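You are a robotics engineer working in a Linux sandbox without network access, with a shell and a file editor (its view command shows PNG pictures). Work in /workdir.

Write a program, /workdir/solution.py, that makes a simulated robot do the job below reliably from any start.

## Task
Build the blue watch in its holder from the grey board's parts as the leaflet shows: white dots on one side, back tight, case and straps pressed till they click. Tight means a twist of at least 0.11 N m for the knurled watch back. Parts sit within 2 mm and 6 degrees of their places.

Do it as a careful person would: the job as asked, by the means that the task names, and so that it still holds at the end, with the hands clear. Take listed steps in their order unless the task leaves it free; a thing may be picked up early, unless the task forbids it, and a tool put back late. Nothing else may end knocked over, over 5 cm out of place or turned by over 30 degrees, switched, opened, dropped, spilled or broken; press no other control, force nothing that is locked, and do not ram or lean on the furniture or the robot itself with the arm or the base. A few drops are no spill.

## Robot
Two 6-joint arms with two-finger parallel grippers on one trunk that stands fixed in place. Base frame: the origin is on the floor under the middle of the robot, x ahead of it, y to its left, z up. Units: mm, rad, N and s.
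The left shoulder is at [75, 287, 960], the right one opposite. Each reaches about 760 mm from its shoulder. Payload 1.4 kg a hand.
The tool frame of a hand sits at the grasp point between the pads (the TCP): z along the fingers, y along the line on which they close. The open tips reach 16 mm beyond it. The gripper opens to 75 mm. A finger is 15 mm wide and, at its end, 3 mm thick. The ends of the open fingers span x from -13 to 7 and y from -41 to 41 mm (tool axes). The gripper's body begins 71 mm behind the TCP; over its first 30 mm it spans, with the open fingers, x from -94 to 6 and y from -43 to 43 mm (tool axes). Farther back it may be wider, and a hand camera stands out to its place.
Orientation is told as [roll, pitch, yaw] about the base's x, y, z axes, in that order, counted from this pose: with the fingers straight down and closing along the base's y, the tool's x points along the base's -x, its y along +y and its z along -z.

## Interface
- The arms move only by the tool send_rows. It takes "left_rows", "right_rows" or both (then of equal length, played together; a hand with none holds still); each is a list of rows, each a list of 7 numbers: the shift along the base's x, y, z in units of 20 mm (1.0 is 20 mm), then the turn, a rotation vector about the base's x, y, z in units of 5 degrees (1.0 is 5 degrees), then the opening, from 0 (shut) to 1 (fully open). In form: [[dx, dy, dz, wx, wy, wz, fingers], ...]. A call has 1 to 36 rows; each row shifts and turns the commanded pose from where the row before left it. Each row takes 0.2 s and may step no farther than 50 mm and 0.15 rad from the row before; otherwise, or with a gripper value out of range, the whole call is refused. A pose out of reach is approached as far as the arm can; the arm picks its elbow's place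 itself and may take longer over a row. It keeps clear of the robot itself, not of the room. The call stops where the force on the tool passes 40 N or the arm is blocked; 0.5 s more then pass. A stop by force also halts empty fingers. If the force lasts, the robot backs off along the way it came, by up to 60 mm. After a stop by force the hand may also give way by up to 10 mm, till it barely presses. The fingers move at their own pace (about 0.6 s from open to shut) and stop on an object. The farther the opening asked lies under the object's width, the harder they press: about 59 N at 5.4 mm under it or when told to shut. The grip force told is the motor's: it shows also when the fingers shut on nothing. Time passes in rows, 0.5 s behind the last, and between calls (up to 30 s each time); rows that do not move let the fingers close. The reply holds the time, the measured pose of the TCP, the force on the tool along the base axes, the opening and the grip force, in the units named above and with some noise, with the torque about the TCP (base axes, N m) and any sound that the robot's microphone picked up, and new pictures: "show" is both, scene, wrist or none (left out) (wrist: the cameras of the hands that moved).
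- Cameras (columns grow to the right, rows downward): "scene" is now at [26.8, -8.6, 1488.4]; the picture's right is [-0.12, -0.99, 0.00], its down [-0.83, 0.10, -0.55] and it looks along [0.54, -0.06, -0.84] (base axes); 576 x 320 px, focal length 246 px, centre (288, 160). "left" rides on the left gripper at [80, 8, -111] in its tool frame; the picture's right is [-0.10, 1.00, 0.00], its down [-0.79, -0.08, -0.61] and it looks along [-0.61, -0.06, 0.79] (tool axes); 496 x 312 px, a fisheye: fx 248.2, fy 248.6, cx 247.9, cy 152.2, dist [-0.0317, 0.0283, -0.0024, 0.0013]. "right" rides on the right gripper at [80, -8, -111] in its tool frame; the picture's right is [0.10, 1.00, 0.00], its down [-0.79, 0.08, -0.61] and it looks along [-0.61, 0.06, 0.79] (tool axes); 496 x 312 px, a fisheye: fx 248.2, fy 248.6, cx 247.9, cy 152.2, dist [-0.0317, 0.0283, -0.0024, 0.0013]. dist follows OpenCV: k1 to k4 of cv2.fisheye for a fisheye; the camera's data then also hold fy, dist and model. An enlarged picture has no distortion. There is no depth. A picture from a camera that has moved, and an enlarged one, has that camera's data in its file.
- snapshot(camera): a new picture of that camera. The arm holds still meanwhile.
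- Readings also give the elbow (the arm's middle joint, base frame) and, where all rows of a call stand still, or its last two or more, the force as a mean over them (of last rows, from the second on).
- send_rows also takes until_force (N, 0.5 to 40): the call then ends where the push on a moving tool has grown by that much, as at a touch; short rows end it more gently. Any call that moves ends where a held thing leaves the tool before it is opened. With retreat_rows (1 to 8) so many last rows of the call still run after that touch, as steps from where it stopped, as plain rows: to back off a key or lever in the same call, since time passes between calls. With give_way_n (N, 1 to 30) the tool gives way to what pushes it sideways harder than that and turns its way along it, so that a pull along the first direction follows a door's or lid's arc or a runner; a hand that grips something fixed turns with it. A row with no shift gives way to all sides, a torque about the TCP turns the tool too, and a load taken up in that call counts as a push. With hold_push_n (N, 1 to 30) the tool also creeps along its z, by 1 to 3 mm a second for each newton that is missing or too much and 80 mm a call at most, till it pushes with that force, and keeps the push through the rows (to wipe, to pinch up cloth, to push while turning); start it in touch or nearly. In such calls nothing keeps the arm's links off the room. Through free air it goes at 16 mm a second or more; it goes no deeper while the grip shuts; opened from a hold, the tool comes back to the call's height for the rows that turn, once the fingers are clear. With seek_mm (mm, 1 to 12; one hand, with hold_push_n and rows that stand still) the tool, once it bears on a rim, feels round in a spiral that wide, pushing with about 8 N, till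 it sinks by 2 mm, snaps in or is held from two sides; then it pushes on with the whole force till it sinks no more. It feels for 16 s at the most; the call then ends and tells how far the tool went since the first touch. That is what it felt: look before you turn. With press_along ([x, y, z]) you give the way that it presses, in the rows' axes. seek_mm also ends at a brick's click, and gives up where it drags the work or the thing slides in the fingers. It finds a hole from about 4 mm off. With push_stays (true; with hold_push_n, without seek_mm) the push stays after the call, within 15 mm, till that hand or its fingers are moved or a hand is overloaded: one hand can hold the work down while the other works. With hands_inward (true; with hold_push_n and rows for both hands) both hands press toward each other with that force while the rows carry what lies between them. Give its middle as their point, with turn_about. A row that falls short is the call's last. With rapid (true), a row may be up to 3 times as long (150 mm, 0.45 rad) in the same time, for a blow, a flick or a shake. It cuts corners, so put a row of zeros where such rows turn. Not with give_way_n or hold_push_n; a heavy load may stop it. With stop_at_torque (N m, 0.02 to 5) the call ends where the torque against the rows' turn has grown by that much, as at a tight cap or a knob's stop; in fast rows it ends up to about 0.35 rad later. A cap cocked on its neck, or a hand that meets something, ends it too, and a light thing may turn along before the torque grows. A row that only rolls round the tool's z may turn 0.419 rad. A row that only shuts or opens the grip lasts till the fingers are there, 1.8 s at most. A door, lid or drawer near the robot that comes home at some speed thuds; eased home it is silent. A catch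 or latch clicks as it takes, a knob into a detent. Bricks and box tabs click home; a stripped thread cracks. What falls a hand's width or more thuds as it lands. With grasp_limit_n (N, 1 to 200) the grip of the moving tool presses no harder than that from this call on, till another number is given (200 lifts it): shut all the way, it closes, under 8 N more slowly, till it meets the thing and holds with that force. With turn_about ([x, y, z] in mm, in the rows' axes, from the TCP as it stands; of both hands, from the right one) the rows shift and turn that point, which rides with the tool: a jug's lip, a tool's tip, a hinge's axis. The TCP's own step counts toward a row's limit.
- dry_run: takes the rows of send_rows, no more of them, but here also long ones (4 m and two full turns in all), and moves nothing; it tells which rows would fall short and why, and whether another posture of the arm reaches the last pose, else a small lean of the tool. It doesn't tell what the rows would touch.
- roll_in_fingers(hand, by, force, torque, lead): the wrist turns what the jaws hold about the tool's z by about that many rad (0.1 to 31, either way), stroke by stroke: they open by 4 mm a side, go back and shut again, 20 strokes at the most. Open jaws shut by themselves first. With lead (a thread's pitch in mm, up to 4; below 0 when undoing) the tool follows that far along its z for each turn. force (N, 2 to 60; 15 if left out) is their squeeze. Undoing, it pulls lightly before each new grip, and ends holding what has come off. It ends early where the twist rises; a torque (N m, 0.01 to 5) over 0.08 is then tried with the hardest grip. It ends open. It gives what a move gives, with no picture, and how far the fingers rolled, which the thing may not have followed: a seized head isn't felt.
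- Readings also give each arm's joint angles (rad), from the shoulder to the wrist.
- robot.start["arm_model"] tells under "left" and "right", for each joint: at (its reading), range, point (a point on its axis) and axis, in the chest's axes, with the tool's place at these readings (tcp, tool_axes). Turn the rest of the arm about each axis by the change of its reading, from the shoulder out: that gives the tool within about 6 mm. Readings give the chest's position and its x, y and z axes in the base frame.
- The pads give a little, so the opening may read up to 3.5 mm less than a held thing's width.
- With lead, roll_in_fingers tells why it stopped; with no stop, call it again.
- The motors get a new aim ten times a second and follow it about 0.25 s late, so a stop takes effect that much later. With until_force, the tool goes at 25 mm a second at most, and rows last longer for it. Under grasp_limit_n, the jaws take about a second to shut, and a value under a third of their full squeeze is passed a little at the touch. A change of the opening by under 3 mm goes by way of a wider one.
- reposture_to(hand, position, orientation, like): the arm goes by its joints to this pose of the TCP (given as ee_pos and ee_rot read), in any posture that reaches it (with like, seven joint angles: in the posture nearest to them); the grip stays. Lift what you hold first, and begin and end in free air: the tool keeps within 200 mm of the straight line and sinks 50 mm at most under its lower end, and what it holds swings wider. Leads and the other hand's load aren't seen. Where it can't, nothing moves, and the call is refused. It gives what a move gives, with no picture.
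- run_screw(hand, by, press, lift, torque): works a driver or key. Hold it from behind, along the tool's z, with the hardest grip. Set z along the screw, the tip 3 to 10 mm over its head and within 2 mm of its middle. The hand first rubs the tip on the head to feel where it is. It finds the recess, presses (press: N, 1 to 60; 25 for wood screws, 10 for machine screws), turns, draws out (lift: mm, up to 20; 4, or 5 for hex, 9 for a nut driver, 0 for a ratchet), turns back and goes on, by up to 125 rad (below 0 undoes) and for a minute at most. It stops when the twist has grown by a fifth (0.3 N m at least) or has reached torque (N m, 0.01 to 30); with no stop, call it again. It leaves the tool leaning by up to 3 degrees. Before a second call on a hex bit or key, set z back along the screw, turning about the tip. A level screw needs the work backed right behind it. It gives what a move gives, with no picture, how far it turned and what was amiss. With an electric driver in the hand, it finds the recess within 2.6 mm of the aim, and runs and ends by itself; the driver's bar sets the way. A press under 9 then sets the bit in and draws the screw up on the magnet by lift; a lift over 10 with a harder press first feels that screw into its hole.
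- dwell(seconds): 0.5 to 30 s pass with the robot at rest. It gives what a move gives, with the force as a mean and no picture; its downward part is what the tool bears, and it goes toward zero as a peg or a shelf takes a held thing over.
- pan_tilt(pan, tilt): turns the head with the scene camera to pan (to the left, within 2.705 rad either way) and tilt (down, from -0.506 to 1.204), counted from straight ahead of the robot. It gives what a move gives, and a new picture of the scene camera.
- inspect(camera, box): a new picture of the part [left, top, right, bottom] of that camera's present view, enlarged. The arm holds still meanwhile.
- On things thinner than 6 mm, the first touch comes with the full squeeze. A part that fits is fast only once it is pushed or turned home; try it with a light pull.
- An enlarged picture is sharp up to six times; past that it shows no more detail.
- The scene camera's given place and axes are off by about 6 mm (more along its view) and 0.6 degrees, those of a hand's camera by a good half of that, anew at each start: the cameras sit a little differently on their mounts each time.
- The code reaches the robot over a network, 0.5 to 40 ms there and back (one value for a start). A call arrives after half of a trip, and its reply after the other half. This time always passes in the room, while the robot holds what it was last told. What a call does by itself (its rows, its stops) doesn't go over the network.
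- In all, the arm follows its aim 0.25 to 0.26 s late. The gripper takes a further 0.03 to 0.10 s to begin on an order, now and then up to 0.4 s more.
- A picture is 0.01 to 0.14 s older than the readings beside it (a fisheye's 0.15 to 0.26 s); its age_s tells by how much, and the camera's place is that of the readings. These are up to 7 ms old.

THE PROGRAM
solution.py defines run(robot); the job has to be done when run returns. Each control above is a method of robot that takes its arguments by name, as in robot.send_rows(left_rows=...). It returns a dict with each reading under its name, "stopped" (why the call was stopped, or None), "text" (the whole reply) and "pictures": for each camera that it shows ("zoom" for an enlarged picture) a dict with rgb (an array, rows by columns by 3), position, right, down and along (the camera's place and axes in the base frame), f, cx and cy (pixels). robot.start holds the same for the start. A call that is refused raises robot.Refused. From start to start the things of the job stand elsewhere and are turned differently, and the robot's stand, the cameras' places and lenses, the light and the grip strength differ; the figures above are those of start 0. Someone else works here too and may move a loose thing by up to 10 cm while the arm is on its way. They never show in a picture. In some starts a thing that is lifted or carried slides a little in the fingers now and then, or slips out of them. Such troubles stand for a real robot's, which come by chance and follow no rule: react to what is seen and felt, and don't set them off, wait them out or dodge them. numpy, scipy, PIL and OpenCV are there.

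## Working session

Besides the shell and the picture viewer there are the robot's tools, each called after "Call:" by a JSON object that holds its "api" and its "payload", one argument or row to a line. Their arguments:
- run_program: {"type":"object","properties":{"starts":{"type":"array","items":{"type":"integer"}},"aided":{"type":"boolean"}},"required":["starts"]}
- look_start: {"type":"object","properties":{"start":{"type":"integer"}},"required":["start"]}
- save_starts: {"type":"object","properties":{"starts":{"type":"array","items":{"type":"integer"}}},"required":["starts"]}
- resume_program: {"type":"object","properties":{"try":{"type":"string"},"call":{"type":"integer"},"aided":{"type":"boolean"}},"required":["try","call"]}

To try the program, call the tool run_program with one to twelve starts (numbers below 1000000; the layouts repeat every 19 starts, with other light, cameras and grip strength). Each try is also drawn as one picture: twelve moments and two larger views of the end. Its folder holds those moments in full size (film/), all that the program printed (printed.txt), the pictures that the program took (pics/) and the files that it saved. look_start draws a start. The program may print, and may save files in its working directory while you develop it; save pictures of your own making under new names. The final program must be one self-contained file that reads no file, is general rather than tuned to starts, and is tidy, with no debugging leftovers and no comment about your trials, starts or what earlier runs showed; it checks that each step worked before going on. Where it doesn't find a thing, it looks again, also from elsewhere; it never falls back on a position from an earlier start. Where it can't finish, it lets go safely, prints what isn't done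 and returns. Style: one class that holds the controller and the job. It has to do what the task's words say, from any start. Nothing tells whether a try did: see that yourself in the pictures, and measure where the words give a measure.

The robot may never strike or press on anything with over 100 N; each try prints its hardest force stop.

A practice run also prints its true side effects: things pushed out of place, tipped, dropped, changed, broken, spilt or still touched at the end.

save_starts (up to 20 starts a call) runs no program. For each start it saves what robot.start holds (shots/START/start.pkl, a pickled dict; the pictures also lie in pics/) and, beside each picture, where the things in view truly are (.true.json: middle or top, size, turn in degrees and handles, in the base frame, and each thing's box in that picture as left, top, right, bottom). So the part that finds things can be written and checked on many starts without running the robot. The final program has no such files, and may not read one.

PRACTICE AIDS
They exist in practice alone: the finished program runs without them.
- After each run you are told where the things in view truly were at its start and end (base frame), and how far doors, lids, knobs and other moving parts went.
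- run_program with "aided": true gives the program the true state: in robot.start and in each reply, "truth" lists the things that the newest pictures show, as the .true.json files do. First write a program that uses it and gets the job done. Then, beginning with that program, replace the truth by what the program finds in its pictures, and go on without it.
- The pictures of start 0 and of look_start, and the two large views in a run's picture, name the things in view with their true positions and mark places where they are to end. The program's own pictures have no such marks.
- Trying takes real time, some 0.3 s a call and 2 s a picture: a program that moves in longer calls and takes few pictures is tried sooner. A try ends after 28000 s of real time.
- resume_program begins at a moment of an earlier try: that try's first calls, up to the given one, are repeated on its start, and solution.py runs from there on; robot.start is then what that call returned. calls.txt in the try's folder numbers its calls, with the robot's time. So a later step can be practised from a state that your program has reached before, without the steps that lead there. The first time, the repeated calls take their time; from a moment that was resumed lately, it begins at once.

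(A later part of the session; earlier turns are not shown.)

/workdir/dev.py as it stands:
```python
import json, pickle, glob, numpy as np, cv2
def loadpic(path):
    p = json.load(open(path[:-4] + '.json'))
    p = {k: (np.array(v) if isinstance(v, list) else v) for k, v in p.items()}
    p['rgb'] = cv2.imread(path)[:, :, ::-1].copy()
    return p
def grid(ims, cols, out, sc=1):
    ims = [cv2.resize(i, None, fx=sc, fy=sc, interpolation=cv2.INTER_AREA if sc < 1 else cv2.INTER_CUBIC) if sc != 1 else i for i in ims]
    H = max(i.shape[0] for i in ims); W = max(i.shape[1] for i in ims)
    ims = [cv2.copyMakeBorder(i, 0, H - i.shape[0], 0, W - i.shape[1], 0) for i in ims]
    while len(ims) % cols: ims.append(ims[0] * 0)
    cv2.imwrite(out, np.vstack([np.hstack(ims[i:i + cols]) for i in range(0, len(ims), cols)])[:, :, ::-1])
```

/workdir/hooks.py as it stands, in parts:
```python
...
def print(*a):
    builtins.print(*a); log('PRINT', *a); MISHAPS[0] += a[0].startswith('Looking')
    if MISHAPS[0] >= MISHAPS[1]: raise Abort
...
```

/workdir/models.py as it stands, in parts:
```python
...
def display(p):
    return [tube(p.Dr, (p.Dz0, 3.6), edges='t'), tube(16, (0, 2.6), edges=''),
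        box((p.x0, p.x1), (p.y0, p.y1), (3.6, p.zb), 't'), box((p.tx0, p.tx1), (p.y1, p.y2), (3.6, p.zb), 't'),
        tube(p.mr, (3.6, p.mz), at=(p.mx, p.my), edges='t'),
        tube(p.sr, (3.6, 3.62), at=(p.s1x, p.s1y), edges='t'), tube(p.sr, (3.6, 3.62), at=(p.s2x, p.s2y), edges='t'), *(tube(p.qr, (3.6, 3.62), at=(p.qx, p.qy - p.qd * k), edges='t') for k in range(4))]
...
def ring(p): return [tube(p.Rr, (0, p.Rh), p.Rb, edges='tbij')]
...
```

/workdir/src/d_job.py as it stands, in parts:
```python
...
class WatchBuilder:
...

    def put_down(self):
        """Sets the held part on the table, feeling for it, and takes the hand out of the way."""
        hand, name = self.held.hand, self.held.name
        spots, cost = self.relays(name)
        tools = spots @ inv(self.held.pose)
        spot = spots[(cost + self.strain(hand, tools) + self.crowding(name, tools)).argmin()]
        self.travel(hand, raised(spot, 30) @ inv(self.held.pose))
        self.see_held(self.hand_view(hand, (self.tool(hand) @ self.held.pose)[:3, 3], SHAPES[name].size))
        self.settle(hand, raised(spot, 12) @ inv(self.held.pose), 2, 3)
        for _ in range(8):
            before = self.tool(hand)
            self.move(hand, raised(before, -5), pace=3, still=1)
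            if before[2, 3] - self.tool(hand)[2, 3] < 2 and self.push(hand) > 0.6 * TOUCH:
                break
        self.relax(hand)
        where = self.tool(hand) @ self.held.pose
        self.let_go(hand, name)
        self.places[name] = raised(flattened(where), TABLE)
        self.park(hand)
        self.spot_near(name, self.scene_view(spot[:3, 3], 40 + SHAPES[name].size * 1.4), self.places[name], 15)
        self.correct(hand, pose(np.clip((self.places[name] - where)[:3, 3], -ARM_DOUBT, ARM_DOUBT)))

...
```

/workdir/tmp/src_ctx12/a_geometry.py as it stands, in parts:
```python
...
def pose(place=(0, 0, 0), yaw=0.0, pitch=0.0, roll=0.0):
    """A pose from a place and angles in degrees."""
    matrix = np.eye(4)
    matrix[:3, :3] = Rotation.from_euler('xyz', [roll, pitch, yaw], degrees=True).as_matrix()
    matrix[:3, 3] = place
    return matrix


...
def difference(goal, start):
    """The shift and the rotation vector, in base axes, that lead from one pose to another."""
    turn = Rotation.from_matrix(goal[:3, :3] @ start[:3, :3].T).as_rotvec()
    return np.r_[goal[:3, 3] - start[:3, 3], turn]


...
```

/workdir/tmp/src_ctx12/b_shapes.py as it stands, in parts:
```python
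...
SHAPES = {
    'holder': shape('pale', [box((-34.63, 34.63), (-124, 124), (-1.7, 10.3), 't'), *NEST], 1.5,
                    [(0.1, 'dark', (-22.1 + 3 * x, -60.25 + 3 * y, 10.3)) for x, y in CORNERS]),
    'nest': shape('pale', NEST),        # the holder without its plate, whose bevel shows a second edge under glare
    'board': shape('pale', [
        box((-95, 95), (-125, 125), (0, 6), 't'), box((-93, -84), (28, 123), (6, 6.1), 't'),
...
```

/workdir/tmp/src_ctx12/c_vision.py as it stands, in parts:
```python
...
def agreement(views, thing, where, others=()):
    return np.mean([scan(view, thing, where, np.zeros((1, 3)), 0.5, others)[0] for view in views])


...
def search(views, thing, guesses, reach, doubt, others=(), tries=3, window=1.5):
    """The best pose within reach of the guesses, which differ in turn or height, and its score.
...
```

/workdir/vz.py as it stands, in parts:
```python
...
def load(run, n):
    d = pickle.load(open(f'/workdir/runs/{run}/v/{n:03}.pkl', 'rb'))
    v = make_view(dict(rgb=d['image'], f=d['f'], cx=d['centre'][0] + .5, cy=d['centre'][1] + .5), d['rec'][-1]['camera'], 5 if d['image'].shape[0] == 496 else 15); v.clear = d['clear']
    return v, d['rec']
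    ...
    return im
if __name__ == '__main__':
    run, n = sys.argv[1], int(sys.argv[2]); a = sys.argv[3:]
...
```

```bash
cd /workdir && cat > t56.py <<'E'
import glob, re, sys, numpy as np
np.set_printoptions(suppress=True, precision=1, linewidth=200, sign=' ')
num = lambda l: np.array([float(x) for x in re.findall(r'-?\d+\.\d*', l)])
rows = []
for d in sorted(glob.glob(f'runs/{sys.argv[1]}_start*')):
    for l in open(d + '/dev.txt'):
        if l.startswith('  STATE'): s = num(l)
        if l.startswith('  settle'): st = l.split()[1], num(l)[:3]
        if l.startswith('  down'): dn = num(l)
        if l.startswith('  PINCH') and abs(s[5]) < 17:
            p = num(l); a = np.radians(s[5]); R = np.array([[np.cos(a), np.sin(a)], [-np.sin(a), np.cos(a)]])
            rows.append((p[0] > 11, *(R @ (dn[:2] - s[:2])), dn[2], *(R @ (p[2:4] - s[:2])), dn[5] + 90 - s[5], dn[8], d[-2:], st))
for r in sorted(rows): 
    if not r[0]: print(r[0], np.array(r[1:8]), *r[8:])
H = np.array([r[1:8] for r in rows if r[0]]); print(len(H), 'hit mean', H.mean(0), 'sd', H.std(0), 'min', H.min(0), 'max', H.max(0))
print(np.sort(H[:, 0]))
for s in sorted({r[8] for r in rows}): A = np.array([r[1:8] for r in rows if r[0] and r[8] == s]); print(s, A.mean(0), A.std(0))
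E
python3 t56.py 044; grep -A12 "TRY pinch" runs/044_start40/dev.txt | sed -n 1,14p | cut -c1-170
```

```text
False [ 1.6  6.   9.1 -1.2  5.9 -0.8  3.6] 49 ('True', array([-2.2,  0.8, -7.2]))
False [ 2.5  6.   9.   3.1  4.1  1.   3.9] 45 ('True', array([-2.9,  1. , -7.8]))
False [ 2.6  4.4  9.1  1.3  3.9 -0.9  4.6] 39 ('True', array([-2.9,  0.7, -7.4]))
False [ 2.7  6.   8.7  3.1  4.9 -0.1  3.4] 40 ('True', array([-2.5,  0.9, -7. ]))
False [ 2.8  6.4  8.8  4.7  5.1 -0.3  3.2] 40 ('True', array([-2.5,  0.7, -6.5]))
False [ 2.8  5.9  8.6  4.6  5.2  0.2  3.1] 48 ('True', array([-2.5,  1.3, -7. ]))
False [ 3.   6.5  8.4  2.9  5.6  0.4  3.7] 38 ('True', array([-3.5,  0.8, -8.4]))
False [ 3.4  6.  11.4  2.3  6.1 -0.3  4.3] 39 ('True', array([-2.2,  1. , -6.7]))
False [ 3.5  6.3  9.3  2.5  5.9 -0.4  4. ] 42 ('True', array([-2.8,  0.9, -7.2]))
False [ 3.5  6.5  9.7  1.8  4.4  0.1  4.2] 42 ('True', array([-2.8,  0.7, -6. ]))
False [ 3.6  5.9  8.6  4.9  5.1  0.5  3.7] 40 ('True', array([-3.7,  0.9, -7.7]))
False [ 3.6  6.5  9.5  2.2  6.3  0.1  3.2] 42 ('True', array([-3. ,  0.8, -6.9]))
False [ 3.7  7.1  9.5  2.7  5.7  0.3  4.3] 42 ('True', array([-3. ,  0.3, -6.5]))
False [ 3.8  5.4  8.7  3.1  3.6  0.6  4. ] 48 ('True', array([-2.7,  1.1, -6.5]))
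False [ 4.   5.4  9.6  3.7  5.2 -0.2  4.1] 46 ('True', array([-2.7,  0.7, -7.1]))
False [ 4.   6.4  8.9  2.1  5.6 -0.1  4.1] 46 ('True', array([-2.4,  0.7, -6.6]))
False [ 5.2  4.9 11.5  4.5  6.  -0.6  3.9] 46 ('True', array([-2.8,  0.7, -6.7]))
54 hit mean [ 0.7  7.   5.4  0.6  6.9  0.3  2.5] sd [ 0.8  0.8  0.7  0.5  0.7  0.5  1.4] min [-1.6  5.   4.3 -0.5  5.2 -0.6 -0.3] max [ 2.3  8.7  7.8  1.8  8.5  1.5  5.7]
[-1.6 -0.6 -0.4 -0.2 -0.2 -0.2 -0.1 -0.  -0.  -0.   0.1  0.1  0.1  0.1  0.2  0.2  0.2  0.2  0.3  0.4  0.5  0.5  0.5  0.5  0.6  0.6  0.6  0.6  0.6  0.6  0.7  0.7  0.7  0.7  0.8  0.8  0.9  1.   1.1
  1.1  1.2  1.2  1.2  1.3  1.3  1.4  1.5  1.7  1.7  1.8  1.9  2.2  2.2  2.3]
38 [ 0.3  7.1  5.   0.6  7.1  0.1  1. ] [ 0.5  0.8  0.5  0.3  0.7  0.4  0.8]
39 [ 0.8  6.9  5.7  0.5  6.8  0.5  3.4] [ 0.7  0.5  0.5  0.3  0.5  0.5  0.4]
40 [ 0.7  7.4  5.3  1.   7.1  0.5  2. ] [ 0.6  0.7  0.6  0.5  0.6  0.5  0.9]
42 [ 1.8  6.4  5.9  0.8  6.4  0.9  4.8] [ 0.5  0.   0.2  0.5  0.1  0.   1. ]
45 [ 0.6  6.9  5.1  0.6  6.9  0.1  2.7] [ 1.   0.9  0.4  0.7  0.8  0.6  1.2]
46 [ 1.   7.   5.6  0.7  6.8  0.2  3. ] [ 0.6  0.7  0.8  0.6  0.9  0.5  1.1]
48 [ 0.   7.3  5.7  0.4  7.   0.4  2.4] [ 0.1  0.   0.6  0.2  0.   0.4  0.3]
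49 [ 0.6  5.7  6.3  0.3  6.   0.5  3.7] [ 0.6  0.3  0.9  0.1  0.3  0.4  0.5]
  TRY pinch
   [45] search holder n=3 r=12 score 1.87 [409.57 158.68 780.64] rpy[0.  0.1 0.1] moved [ 0.16  1.06 -1.06] 0.9s
   [45] search case n=1 r=2 score 1.51 [409.03 157.04 796.83] rpy[ 0.1 -0.  -0.2] moved [-0.38 -0.58 -0.02] 0.2s
  seen  case [-0.37 -0.59  0.  ] rpy[0.  0.  0.1]
  settle True in 5: miss [-2.82  1.05 -6.74 -0.32  0.53 -0.06] F 0.2
   [46] search holder n=1 r=5 score 1.90 [409.18 157.17 781.72] rpy[ 0.1 -0.3 -0.3] moved [-0.23 -0.45  0.02] 1.4s
   [46] search case n=1 r=2 score 1.40 [409.04 157.12 796.89] rpy[ 0.   0.  -0.2] moved [-0.37 -0.5   0.04] 0.1s
  seen  case [-0.37 -0.5   0.  ] rpy[ 0.  0. -0.]
  down [0.83 7.67 6.32] rpy[ -1.  -29.4 -90.5] [-2.0, 0.4, 2.7] 19.1
  PINCH w 14.1 12.0 [1.35 7.15 6.42] rpy[ -1.  -29.5 -90.7] [-1.1, -0.3, 3.5]
   [47] shot pinch
   [48] search holder n=3 r=12 score 1.96 [407.96 157.42 782.95] rpy[ 0.4  0.3 -0.2] moved [-1.45 -0.2   1.25] 1.1s
   [48] search case n=1 r=2 score 1.87 [409.03 157.03 796.74] rpy[ 0.  -0.1 -0.1] moved [-0.38 -0.6  -0.11] 0.2s
--
```

```bash
cd /workdir
cat devv.py | head -20; cat > t57.py <<'E'
"""dot side: score of the found case against the flipped one, in every hand view"""
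from vz import *
import re, multiprocessing as mp
def one(d):
    out = []; ctx = ''
    for l in open(d + '/dev.txt'):
        if re.match(r'\w', l): ctx = ' '.join(l.split('@')[0].split()[:3])
        if l.startswith('mount display'): break
        m = re.match(r'\s+\[(\d+)(?:, (\d+))?\] search case', l)
        if m and not ctx.startswith(('mount', 'press')):
            for n in m.groups():
                if n and int(n) not in [o[1] for o in out]:
                    v, rec = load(d[5:], int(n)); r = max([x for x in rec if x['name'] == 'case'], key=lambda x: x['score']); v.camera = r['camera']
                    oth = [(SHAPES[k], w) for k, w in r['others']]
                    a, b = (agreement([v], SHAPES['case'], r['where'] @ pose(yaw=y), oth) for y in (0, 180))
                    out.append((ctx, int(n), a, a - b))
    s, last = d[6:].replace('_start', '.'), ''
    for c, n, a, df in out:
        tag = {'spot': 'S', 'take': 'T', 'put_down': 'P', 'drop_in': 'D', 'examine': 'E'}.get(c.split()[0], c[:4]) + (c.split()[1][0] if c.startswith('take') else '')
        s += (' ' + tag if tag != last else '') + f' {df * 100:.0f}'; last = tag
    return s
if __name__ == '__main__':
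    with mp.Pool() as p: print('\n'.join(p.map(one, sorted(sum((glob.glob(f'runs/{k}_start*') for k in sys.argv[1:]), [])))))
E
python3 t57.py 040 041 042 043 044
```

```text
"""dev helpers for the real program's vision"""
import os; os.environ['OMP_NUM_THREADS'] = '1'; os.environ['OPENBLAS_NUM_THREADS'] = '1'
import pickle, json, glob, time, sys
exec(''.join(open(f'/workdir/src/{n}.py').read() for n in ('a_geometry', 'b_shapes', 'c_vision')))
from dev import grid
np.set_printoptions(suppress=True, linewidth=200, precision=2)
def overlay(view, items, im=None, others=(), col=(0, 255, 0), gamma=.8):
    if im is None: im = np.clip(255 * (view.image / 255.)**gamma, 0, 255).astype('u1')
    for thing, where in items:
        e = thing.edges[unhidden(view, thing, where, thing.edges[:, :3], others)]
        uv = project(view, apply(inv(view.camera) @ where, e[:, :3]))
        for u in uv[in_picture(view, uv)]: cv2.circle(im, tuple(np.round(u * 16).astype(int)), 6, col, -1, cv2.LINE_AA, 4)
    return im
TN = {'holder': 'watch holder', 'board': 'watch kit board', 'leaflet': 'watch leaflet', 'bezel': 'orange bezel', 'case': 'blue watch case', 'display': 'round display board',
      'ring': 'yellow retaining ring', 'back': 'knurled watch back', 'buckle strap': 'buckle strap', 'holed strap': 'holed strap'}
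40.10 S 30 Tr 38 43 P 32 5 Tl 35 36 D 25 25 E 43 29
40.11 S 36 Tr 33 35 P 30 36 Tl 27 -4 D -4 -5 -4 E 42 27
40.12 S 32 Tr 35 35 P 33 32 Tl 28 21 D -3 -2
40.13 S 29 Tr 34 31 P 33 38 Tl 33 30 D 23 24 25 E 43 28
40.15 S 35 Tr 30 30 P 31 32 Tr 28 29 P 31 32 Tr 28 30 P 31 32 Tl 36 30 S 10 34 Tr 27 30 P 32 32 Tr 27 33 P 32 31 Tr 39 33 P 37 31 Tl 23 -3 S 10 35 Tr 39 33 P 34 31 Tr 32 31
40.16 S 30 Tr 33 4 P 0 32 Tl 34 29 D 25 25 E 46 28
40.17 S 17 19 6 21 39 Tl 32 29 D 25 26 26 26 25 E 43 29
40.18 S 31 Tl 0 33 D 25 24 25 E 44 29
40.3 S 27 Tr 32 36 P 30 37 Tl 36 31 D 25 24 27 25 E 38 28
40.6 S 34 Tr 33 31 P 12 36 Tl 35 27 D 23 22 23 23 E 46 28
40.7 S 29 Tr 32 26 P 3 31 Tl 27 -3 D -4 -4 -4 E 36 33
40.9 S 26 Tr 30 30 P 29 35 Tl 32 30 D 24 27 24 E 42 27
41.0 S 28 Tr 34 31 P 37 31 Tl 33 29 D 23 22 23 E 42 28 43 28
41.1 S 24 23 23
41.10 S 32 Tr 33 34 P 33 18 Tl 42 S 20 Tl 26 -4 D -5 -3 -5 E 43 28 42 31
41.14 S 29 Tr 32 28 P 34 34 Tl 33 33 D 28 26 26 E 42 28 41 29
41.15 S 36 Tr 30 30 P 32 32 Tl 24 -3 D -6 -4 -5 E 39 29 39 29
41.16 S 29 Tr 30 -4 P -3 31 Tl 36 29 D 25 23 23 21 24 21 E 44 27 45 28
41.17 S 21 24 15 -3 39 Tl 32 29 D 27 31 26 E 42 29 41 29
41.2 S 43 Tr 31 35 P 41 37 Tl 29 24 D 21 22 17 E 42 25 41 26
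41.4 S 36 Tr 32 31 P 31 29 Tl 34 35 D 28 29 29 E 39 30 39 31
41.5 S 32 Tr 32 30 P 24 37 Tl 31 20 D 21 21 22 24 25 E 44 26 43 26
41.8 S 22 Tr 34 23 P -5 1 Tl 36 27 D 21 26 25 27 22 E 43 30 42 30
41.9 S 27 Tr 31 31 P 32 34 Tl 35 30 D 25 25 25 E 42 28 42 28
42.1 S 24 Tr 37 37 P 33 34 Tl 33 32 D 23 25 26 E 40 29 41 29
42.20 S 24 28 Tr 36 36 P 34 37 Tl 35 27 D 27 27 26 E 39 29 39 30
42.22 S 27 27 24 31 -4 Tr 40 38 P 34 39 Tl 34 33 D 24 24 26 25 E 42 28 41 30
42.23 S 5 6 5 30 Tr 32 33 P 36 4 Tl 33 31 D 25 27 E 42 29 42 29
42.24 S 32 Tr 32 30 P 30 29 Tl 22 S 28 Tr 31 29 P 30 27 Tl 21 -2 D -4 -5 -5 -5 -5 E 37 31 38 27
42.26 S 35 Tr 33 26 P 1 37 Tl 34 28 D 25 25 22 24 E 43 28 43 28
42.27 S 24 Tr 35 34 P 32 32 Tl 34 33 D 26 26 26 E 43 29 42 29
42.30 S 35 Tr 33 29 P 31 37 Tl 35 28 D 25 26 E 41 30 41 29
42.32 S 30 Tr 34 38 P 38 30 Tl 32 26 D 14 18 E 39 30 39 30
42.33 S 30 Tr 37 34 P 32 36 Tr 34 33 S 38 Tr 28 28 P 28 33 Tl 32 25 D 16 24 22 24 E 44 28 44 29
42.36 S 29 Tl 29 30 D 27 26 28 E 43 30 43 30
42.37 S 32 Tr 34 30 P 38 37 Tl 34 33 D 27 27 28 E 42 30 42 30
43.38 S 27 30 Tr 36 32 P 32 38 Tl 35 29 D 26 24 E 42 28 42 28
43.39 S 26 Tr 36 37 P 35 32 Tr 31 30 P 29 30 Tl 35 30 D 28 29 29 E 42 28 41 28
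43.40 S 35 Tr 31 30 P 31 37 Tl 25 -4 D -5 -7 -8 E 43 28 41 28
43.41 S 24 15 2 7 4 Tr -31 -13 P -31 -29 Tl -30 -34 D -41 -38 -41 -41 E -25 -37 -26 -37
43.42 S 35 Tr 30 29 P 35 32 Tl 34 34 D 25 27 E 43 29 43 28
43.43 S 33 Tr 32 30 P 29 26 Tl 24 -4 D -3 -5 -6 E 40 28 41 28
43.44 S 33 Tr 33 30 P 29 37 Tl 35 31 D 27 27 28 E 37 31 36 29
43.45 S 32 Tr 34 24 P 1 34 Tl 36 28 D 22 25 24 24 E 40 28 39 28
43.46 S 27 Tr 32 25 P -0 30 Tl 35 28 D 25 25 E 43 28 42 29
43.47 S 29 Tr 32 33 P 29 31 Tl 30 19 D -1 -3 -3 E 44 25 42 26
43.48 S 33 Tr 32 30 P 29 39 Tl 35 31 D 19 20 20 22 E 41 29 40 29
43.49 S 36 Tr 31 29 P 33 38 Tl 35 32 D 26 28 27 E 37 31 37 30
44.38 S 28 29 32 2 -6 Tl -37 -36 D -38 -37 -37 E -25 -39 -25 -38 D -24 -28 -31 -31 -37 -24 -42 -43 -39 -22 -41 -40 -42 -23 -43 -38 -41 -23 -42 -39 -46 -22 -42 -38 -2 -22 -41 -37 -38 -22 -42 -36 -40 -21 -42 -37 -44 -24 -42 -37 -39 -25 -41 -37 -37 -21 -42 -38 -37 -21 -42 -38 -38 -24 -42 -34 -40 -21 -41 -38 -42
44.39 S 27 Tr 36 36 P 33 32 Tl 25 -4 D -8 -7 -7 -6 -9 E 41 29 41 29 D 10 6 7 8 44 28 -1 0 45 28 2 -9 44 26 -1 2 43 27 -0 1 46 27 1 -0 42 28 -0 -2 45 27 E 44 28 2 0 45 28
44.40 S 34 Tr 31 31 P 33 37 Tl 25 -3 D -3 -5 -6 E 41 28 41 28 D 8 2 -4 44 26 -3 -1 47 27 -2 1 46 26 0 -1 45 26 -1 -1 44 26 -1 -3 48 25 -0 -0 43 25 E 44 26 5 0 44 27 43 26 5 2 47 25 43 25 3 2 43 25 44 25
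44.42 S 35 Tr 30 29 P 37 31 Tl 34 32 D 24 26 24 E 43 27 44 28 D -2 -11 -12 -10 48 27 -3 -7 49 26 -4 -1 45 27 -3 -5 49 25 2 -6 47 25 E 46 27 8 4 45 26 46 26 5 1 47 25 47 25 9 1 46 26 46 25 8 3 47 27 45 26 6 3 46 26
44.45 S 32 Tr 33 21 P 1 33 Tl 36 30 D 25 23 25 24 E 40 28 39 29 D 13 -2 45 27 -1 -7 42 27 -4 -6 43 27 -3 -8 42 27 -1 -5 42 26 -2 -4 43 27 -2 -4 44 26 -0 -3 41 27 -1 -2 42 27 -1 1 42 26 -1 -3 43 26 -2 -2 46 27 2 -2 41 26 -0 -3 41
44.46 S 27 Tr 31 24 P 1 26 Tl 33 32 D 26 26 26 E 43 28 42 29 D 11 7 48 27 -2 -6 45 27 -5 -5 47 27 -4 -3 50 27 -5 -6 46 26 -2 -4 50 28 -3 -3 47 28 -1 -4 45 28 -4 -1 48 27 -2 -3 46 27 -1 0 45 27 E 45 28 -1 -1 46 26 -2 1 45 26 -5 -1 45 28 -0 -1
44.48 S 32 Tr 33 32 P 28 37 Tl 34 28 D 19 22 21 E 40 29 40 29 D 5 -4 -4 -6 -6 42 27 -3 -7 44 27 0 -5 44 28 -3 -8 42 27 1 -2 42 27 E 43 28 1 -1 41 28 42 27 1 -1 41 28 43 27 2 -1 42 27 43 28 5 2 42 27 43 28 -2 2 43 27 43 28 43 28
44.49 S 36 Tr 31 29 P 36 37 Tl 35 30 D 27 28 28 28 28 E 38 31 37 32 D -5 -6 40 31 -2 -6 42 30 -2 -3 40 31 1 -1 40 30 E 39 29 1 -3 39 30 39 30 2 -4 39 30 39 30 3 -4 39 30 39 31 0 -3 40 30 40 30 3 -3 39
```

```bash
cd /workdir && awk '/mount holed/{f=1} f' runs/043_start44/dev.txt | grep -vE "search (holder|board|leaflet)|fingers|errors|scene error" | cut -c1-190 | head -90
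```

```text
mount holed strap @call 836 t=1356.8 real 1748
  plan left inf
  plan right 1.1
take right holed strap @call 840 t=1371.2 real 1759
  plan right 1.1
   [103] search holed strap n=49 r=25 score 2.49 [ 415.56 -199.85  787.07] rpy[-1.   3.1 -0. ] moved [ 0.15 -1.59 -6.95] 3.6s
  plan right 1.1
   [104] search holed strap n=9 r=8 score 2.51 [ 415.2  -198.92  795.09] rpy[-0.5  1.3  0. ] moved [-0.21 -0.67  1.08] 1.4s
  settle True in 2: miss [ 0.38  0.59  1.27  0.17 -0.85 -0.05] F 0.4
  settle True in 1: miss [-0.87  0.08 -0.64  0.16 -0.39 -0.17] F 0.5
  held [45.98  0.   16.8 ] rpy[-179.8    0.5   90.2] w 17.9 54.4 tool [ 415.64 -246.95  854.38] rpy[ -0.5  -0.2 -89.9] true None
put_down @call 853 t=1394.6 real 1785
   [105] search holed strap n=1 r=2.5 score 2.32 [346.42  14.88 808.46] rpy[  -0.4   -1.7 -179.7] moved [-0.24 -0.21  0.11] 0.2s
  release [348.82  18.42 781.58] rpy[  -0.6    0.5 -179.6] F -0.3
  moved in release [-0.5  0.1 -0.6 -0.2 -0.  -0. ]
   [106] search holed strap n=1 r=15 score 2.24 [348.71  16.59 780.04] rpy[  -0.    -0.  -179.8] moved [-0.11 -1.83  0.04] 0.2s
  bearings [ 2.49  4.43 -4.88]
  plan left 0.0
take left holed strap @call 880 t=1440.1 real 1823
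  plan left 0.0
   [107] search holed strap n=49 r=25 score 2.55 [348.59  16.8  780.48] rpy[   1.1    0.7 -179.1] moved [-0.12  0.21  0.44] 5.0s
  plan left 0.0
   [108] search holed strap n=9 r=8 score 2.58 [348.65  16.36 779.9 ] rpy[   0.9    0.3 -179.2] moved [-0.06 -0.23 -0.14] 2.6s
  settle True in 4: miss [ 0.77 -0.53  0.72 -0.48 -0.39  0.09] F -0.9
  settle True in 12: miss [-0.85  0.43 -0.69  0.17  0.43  0.09] F 3.1
  held [-2.17  0.   18.88] rpy[179.8   0.6 -90.2] w 19.2 54.8 tool [349.35  17.7  858.35] rpy[  0.5  -0.1 -89.4] true None
drop_in holed strap @call 910 t=1483.3 real 1859
  call 911 send_rows t=1485.9 stopped: stopped in row 8 (left hand): the held thing left the tool; the commanded pose is now the measured one {'stopped in row 8 (left hand)': 'the held thing
PRINT Looking again, since the holed strap slipped out of the left hand.
survey @call 911 t=1485.9 real 1861
calibrate left @call 919 t=1497.6 real 1916
calibrate right @call 925 t=1548.4 real 1951
   [114] search holed strap n=1 r=8 score 1.02 [ 406.74 -194.86  794.  ] rpy[ 0.  -0.   0.3] moved [-8.34  3.07 -0.  ] 0.2s
spot holed strap @call 932 t=1567.8 real 1968
   [115] search holed strap n=36 r=(155, 290) score 1.31 [ 600.04 -314.02  783.  ] rpy[  0.   -0.  179.5] moved [132.93 -96.18  -0.  ] 1.4s
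   [116] search holed strap n=36 r=(155, 290) score 1.99 [431.19  91.18 783.04] rpy[  -0.     0.1 -177.9] moved [-35.92   9.03   0.04] 1.2s
mount holed strap @call 934 t=1567.8 real 1973
  plan left 21.2
  plan right 12.9
take right holed strap @call 934 t=1567.8 real 1974
  plan right 12.9
   [117] search holed strap n=49 r=25 score 2.09 [412.16  88.55 818.52] rpy[  6.8  -0.8 179.5] moved [-13.82  -1.45  26.52] 4.2s
  plan right 5.3
   [118] search holed strap n=9 r=8 score 2.54 [412.61  88.59 818.75] rpy[  4.8   0.1 178.8] moved [0.45 0.04 0.23] 1.5s
  settle True in 2: miss [ 0.96 -0.42  0.04 -0.1   0.01 -0.14] F -0.7
  settle True in 4: miss [ 0.06  0.7   0.73 -0.06  0.06  0.54] F -0.7
  held [41.77  0.   -8.86] rpy[-144.9    0.5   89.7] w 17.8 54.8 tool [413.3  128.53 856.17] rpy[ -0.1 -30.2  88.3] true None
put_down @call 956 t=1610.8 real 2013
   [119] search holed strap n=1 r=2.5 score 2.22 [346.64  14.97 811.77] rpy[  0.1  -2.2 179.8] moved [-0.02 -1.03  0.81] 0.1s
  release [351.74  19.11 787.24] rpy[ -1.3   0.2 179.9] F -0.4
  moved in release [-0.1  0.2  0.1 -0.1 -0.1 -0.1]
   [120] search holed strap n=1 r=15 score 2.21 [352.48  15.4  780.04] rpy[ -0.   -0.  179.4] moved [ 0.75 -3.71  0.04] 0.2s
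  bearings [ 1.68  4.02 -4.81]
  plan left 0.0
take left holed strap @call 976 t=1642.9 real 2040
  plan left 0.0
   [121] search holed strap n=49 r=25 score 0.74 [380.07   3.31 786.71] rpy[  0.9  -0.4 179.3] moved [ 27.58 -12.09   6.67] 4.1s
   [121] search holed strap n=189 r=25 score 0.71 [381.05   6.69 782.18] rpy[  -9.7  -13.1 -176.2] moved [28.57 -8.71  2.14] 11.3s
PRINT Looking again, since the holed strap is not where it was.
survey @call 981 t=1654.0 real 2063
calibrate left @call 990 t=1682.4 real 2110
calibrate right @call 996 t=1731.5 real 2145
   [127] search holed strap n=1 r=8 score 1.02 [ 406.7  -194.84  794.  ] rpy[ 0.  -0.   0.4] moved [-8.38  3.02  0.  ] 0.2s
spot holed strap @call 1002 t=1748.6 real 2161
   [128] search holed strap n=36 r=(155, 290) score 1.31 [ 600.04 -314.09  783.  ] rpy[  0.   -0.  179.5] moved [132.93 -96.32  -0.  ] 1.1s
   [129] search holed strap n=36 r=(155, 290) score 2.20 [360.81  82.27 782.95] rpy[  0.   -0.  177.5] moved [-106.3     0.04   -0.05] 0.8s
mount holed strap @call 1004 t=1748.6 real 2165
  plan left 22.7
  plan right 29.7
take left holed strap @call 1004 t=1748.6 real 2167
  plan left 22.7
   [130] search holed strap n=49 r=25 score 2.59 [361.69  82.24 779.69] rpy[  1.6   1.5 178. ] moved [-0.54 -0.39 -0.31] 3.9s
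  plan left 22.7
   [131] search holed strap n=9 r=8 score 2.59 [361.81  82.72 780.27] rpy[  1.3   1.1 178. ] moved [-0.43  0.09  0.27] 1.1s
  settle False in 2: miss [-0.13 -0.69 -7.95 -0.6  -0.3  -0.02] F 7.8
PRINT Looking again, since the left hand missed the holed strap.
ABORT
```

View /workdir/runs/043_start44/film.png

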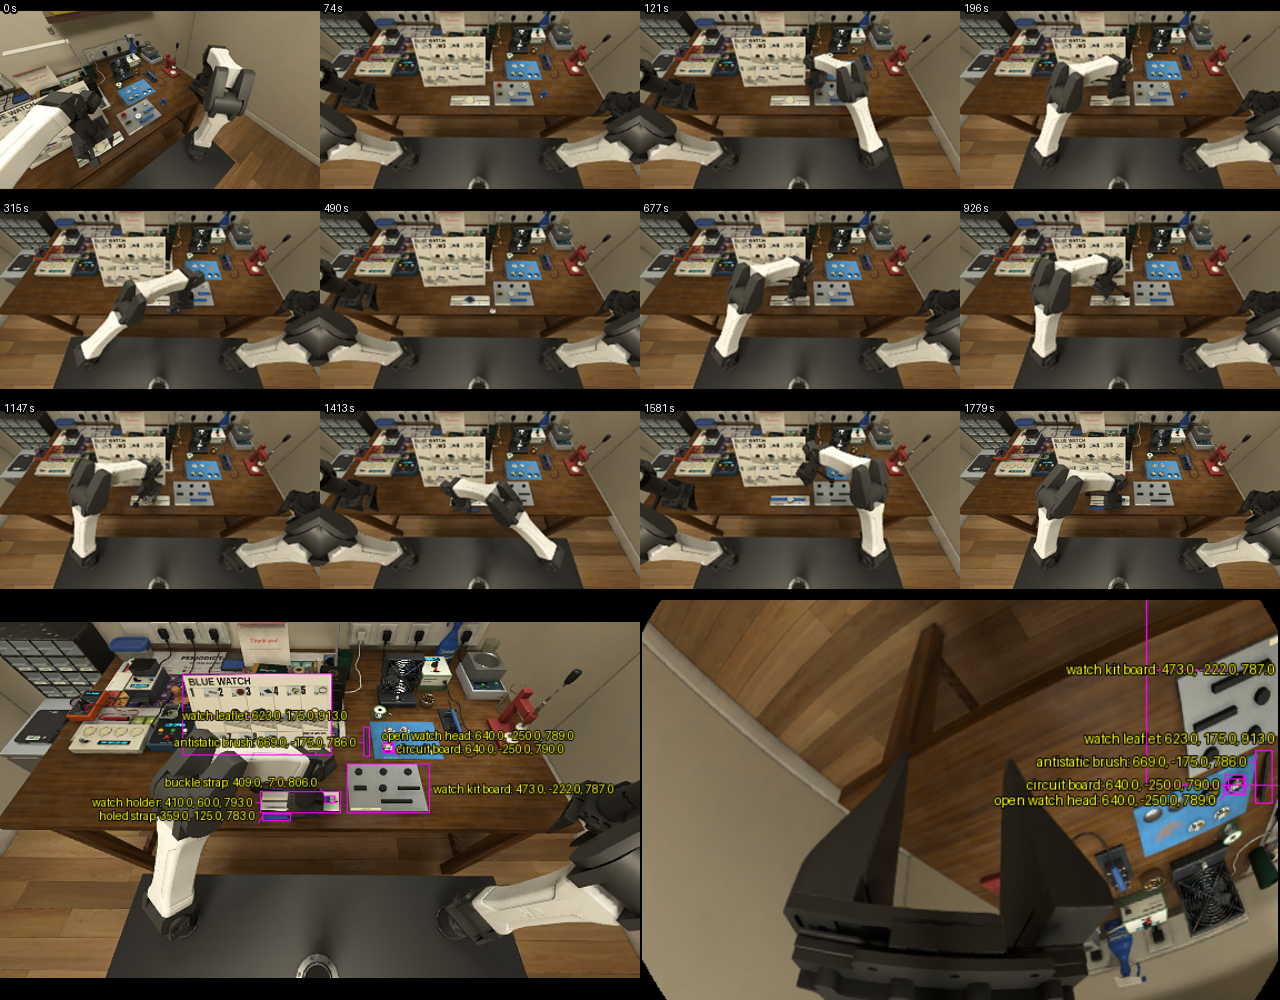

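```bash
cd /workdir && cat > t58.py <<'E'
"""display yaw: as examined, and as seen once the ring is in; truth where logged"""
from vz import *
import re, multiprocessing as mp
def one(d):
    L = open(d + '/dev.txt').read(); s = d[6:].replace('_start', '.').ljust(6)
    res = re.findall(r'^examine display.*?RESULT \w+ \[(.*?)\]', L, re.S | re.M)
    if not res: return s
    s += f' examined {float(res[-1].split()[-1]):5.1f}'
    m = re.search(r'^examine ring.*?\[(\d+), (\d+)\] search ring', L, re.S | re.M)
    if m:
        views = []
        for n in m.groups():
            v, rec = load(d[5:], int(n)); views.append(v)
        r = [x for x in rec if x['name'] == 'ring'][0]; oth = {k: w for k, w in r['others']}; seat = oth.pop('display')
        w, sc = search(views, SHAPES['display'], [seat @ pose(yaw=y) for y in (-10, 0, 10)], 1.5, (1, 1, 1, 1, 1, 2), [(SHAPES[k], w) for k, w in oth.items()] + [(SHAPES['ring'], r['where'])], 1)
        s += f' under ring {(difference(w, seat) * [1, 1, 1, 57, 57, 57]).round(1)} {sc:.2f}'
    t = re.findall(r"(TRUTH|turned).*?'case': \((?:\d+, )?\[.*?\], (\S+?),.*?'display': \((?:\d+, )?\[.*?\], (\S+?),", L)
    return s + ' true ' + ' '.join(f'{k[0]}{float(b) - float(a):.0f}' for k, a, b in t)
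if __name__ == '__main__':
    with mp.Pool() as p: print('\n'.join(p.map(one, sorted(sum((glob.glob(f'runs/{k}_start*') for k in sys.argv[1:]), [])))))
E
python3 t58.py 040 041 043
```

```text
40.10  examined  -1.6 under ring [ 0.1 -0.2  0.3  0.3  0.1 -1.2] 1.96 true T-1 T-1
40.11  examined  -0.5 under ring [-0.4  0.4  0.2  0.4  0.1 -0.5] 1.95 true T0 T0 t1 t2 t1 t0 t1 T1 T1 T1 T1 T1
40.12  examined   1.9 under ring [0.4 0.2 0.3 0.5 0.1 1.9] 1.97 true T3 T3 t3 t3 t2 t2 t1 T1 T1 T2 T2 T2
40.13  examined  -0.4 under ring [-0.2  0.4  0.4  0.3  0.1 -0.2] 1.88 true T1 T1 t0 t-1 t-2 t-3 t-2 t0 T0 T0 T-1 T0 T0
40.15 
40.16  examined   0.1 under ring [-0.2  0.3  0.3  0.5  0.1  0.3] 1.98 true T1 T1 t0 t0 t0 t0 t-1 t0 T0 T0 T0
40.17  examined   0.9 under ring [-0.   0.1  0.3  0.5  0.2  0.8] 1.86 true T2 T1 t1 t0 t-1 t0 t0 T0 T0 T0 T0 T0
40.18  examined  -1.3 under ring [-0.1  0.4  0.4  0.3  0.1 -1.3] 1.85 true T-1 T-1 t-1 t-1 t-1 t-2 t-2 T-2 T-2 T-2 T-2 T-2
40.3   examined   1.7 under ring [ 0.7  0.6  0.8 -0.3  0.6  2.3] 1.83 true T2 T2 t2 t2 t2 t1 t2 t2 t2 t1 T1 T1 T2 T2 T2
40.6   examined   0.4 under ring [0.4 0.2 0.2 0.1 0.3 1.8] 1.83 true T1 T2 t0 t-1 t0 t-1 t0 t-1 t-3 T-3 t-4 t-4 T-4 T-4 T-4 T-4 T-4
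40.7   examined  -2.4 under ring [-0.6  0.3  0.4  0.3  0.  -2.7] 1.96 true T-2 T-2 t-2 t0 t0 t0 t0 t0 t-1 T-1 T-1 T0 T-1 T-1
40.9   examined   2.0 under ring [0.  0.4 0.3 0.2 0.2 1.7] 1.94 true T2 T2 t3 t3 t3 t4 t3 T3 T3 T3
41.0   examined  -1.6 under ring [-0.1 -0.1  0.2  0.4  0.1 -1.6] 1.85 true T-1 T-1 t0 t-1 t-1 t0 t0 t-2 t-3 T-3 T-3 T-3 T-3 T-3
41.1  
41.10  examined   0.8 under ring [-0.2 -0.3  0.2  0.4  0.3  1.3] 1.93 true T1 T2 t2 t2 t2 t2 t2 t3 T3 T3 T3 T3 T3
41.14  examined   0.2 under ring [-0.5  0.1  0.3  0.3  0.2  0.4] 1.84 true T1 T1 t2 t2 t2 t1 t1 T1 T1 T1 T1 T1
41.15  examined   1.0 under ring [-0.  -0.4  0.2  0.5  0.3  1.1] 1.97 true T2 T2 t2 t0 t0 t1 t2 t2 t1 t1 T1 t1 t1 T1 T1 T1 T1 T1
41.16  examined   1.1 under ring [0.4 0.3 0.3 0.2 0.1 1. ] 1.97 true T2 T2 t2 t2 t2 t1 t2 t1 t1 t0 t0 T0 T0 T0 T0 T0
41.17  examined  -0.9 under ring [-0.5 -0.   0.3  0.5  0.  -2.1] 1.87 true T-1 T-2 t-1 t0 t0 t0 t-1 t-1 T-1 T-1 T-1 T-1 T-1
41.2   examined   1.9 under ring [-0.2  0.5  0.1  0.5  0.3  2.5] 1.70 true T3 T3 t2 t3 t3 t2 t2 t1 T1 T1 T1 T1 T1
41.4   examined  -0.2 under ring [-0.1 -0.1  0.3  0.3  0.3 -0.4] 1.99 true T0 T0 t0 t0 t1 t0 t0 T0 T0 T0 T0 T0
41.5   examined  -2.0 under ring [-0.6  0.   0.3  0.2  0.  -2.3] 1.81 true T-2 T-2 t-1 t0 t1 t1 t1 T1 T1 T1 T2 T2
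41.8   examined   0.2 under ring [-0.4 -0.1  0.2  0.2  0.2  0.2] 1.99 true T1 T1 t1 t1 t1 t1 t1 T1 T1 T1 T1 T1
41.9   examined   0.2 under ring [-0.1 -0.4  0.3  0.3  0.1  0.2] 1.91 true T1 T1 t1 t0 t1 t2 t3 t4 t2 T2 T2 T2 T2 T2
43.38  examined   1.1 under ring [-0.5 -0.2  0.1  0.2  0.2  1.2] 1.84 true 
43.39  examined  -0.0 under ring [-0.4  0.2  0.4  0.5  0.  -0. ] 1.86 true 
43.40  examined   1.0 under ring [ 0.1 -0.1  0.3  0.2  0.1  1. ] 1.90 true 
43.41  examined  -1.4 under ring [-0.1 -0.5  0.3  0.1  0.1 -1.5] 1.93 true 
43.42  examined  -1.0 under ring [-0.4 -0.3  0.1  0.3  0.  -1. ] 1.87 true 
43.43  examined  -1.3 under ring [ 0.2 -0.1  0.4  0.4  0.  -1.5] 1.88 true 
43.44  examined   0.5 under ring [-0.1  0.4  0.3  0.5 -0.1  0.5] 2.01 true 
43.45  examined   2.6 under ring [-0.4 -0.2  0.2  0.1  0.3  2.6] 1.96 true 
43.46  examined   0.1 under ring [-0.5 -0.1  0.3  0.1  0.1 -0. ] 1.95 true 
43.47  examined   1.2 under ring [0.1 0.2 0.3 0.4 0.2 1.1] 1.84 true 
43.48  examined  -1.2 under ring [-0.2 -0.4  0.4  0.3  0.1 -1.4] 1.89 true 
43.49  examined   0.6 under ring [-0.4 -0.2  0.3  0.4  0.1  0.5] 1.99 true 
```

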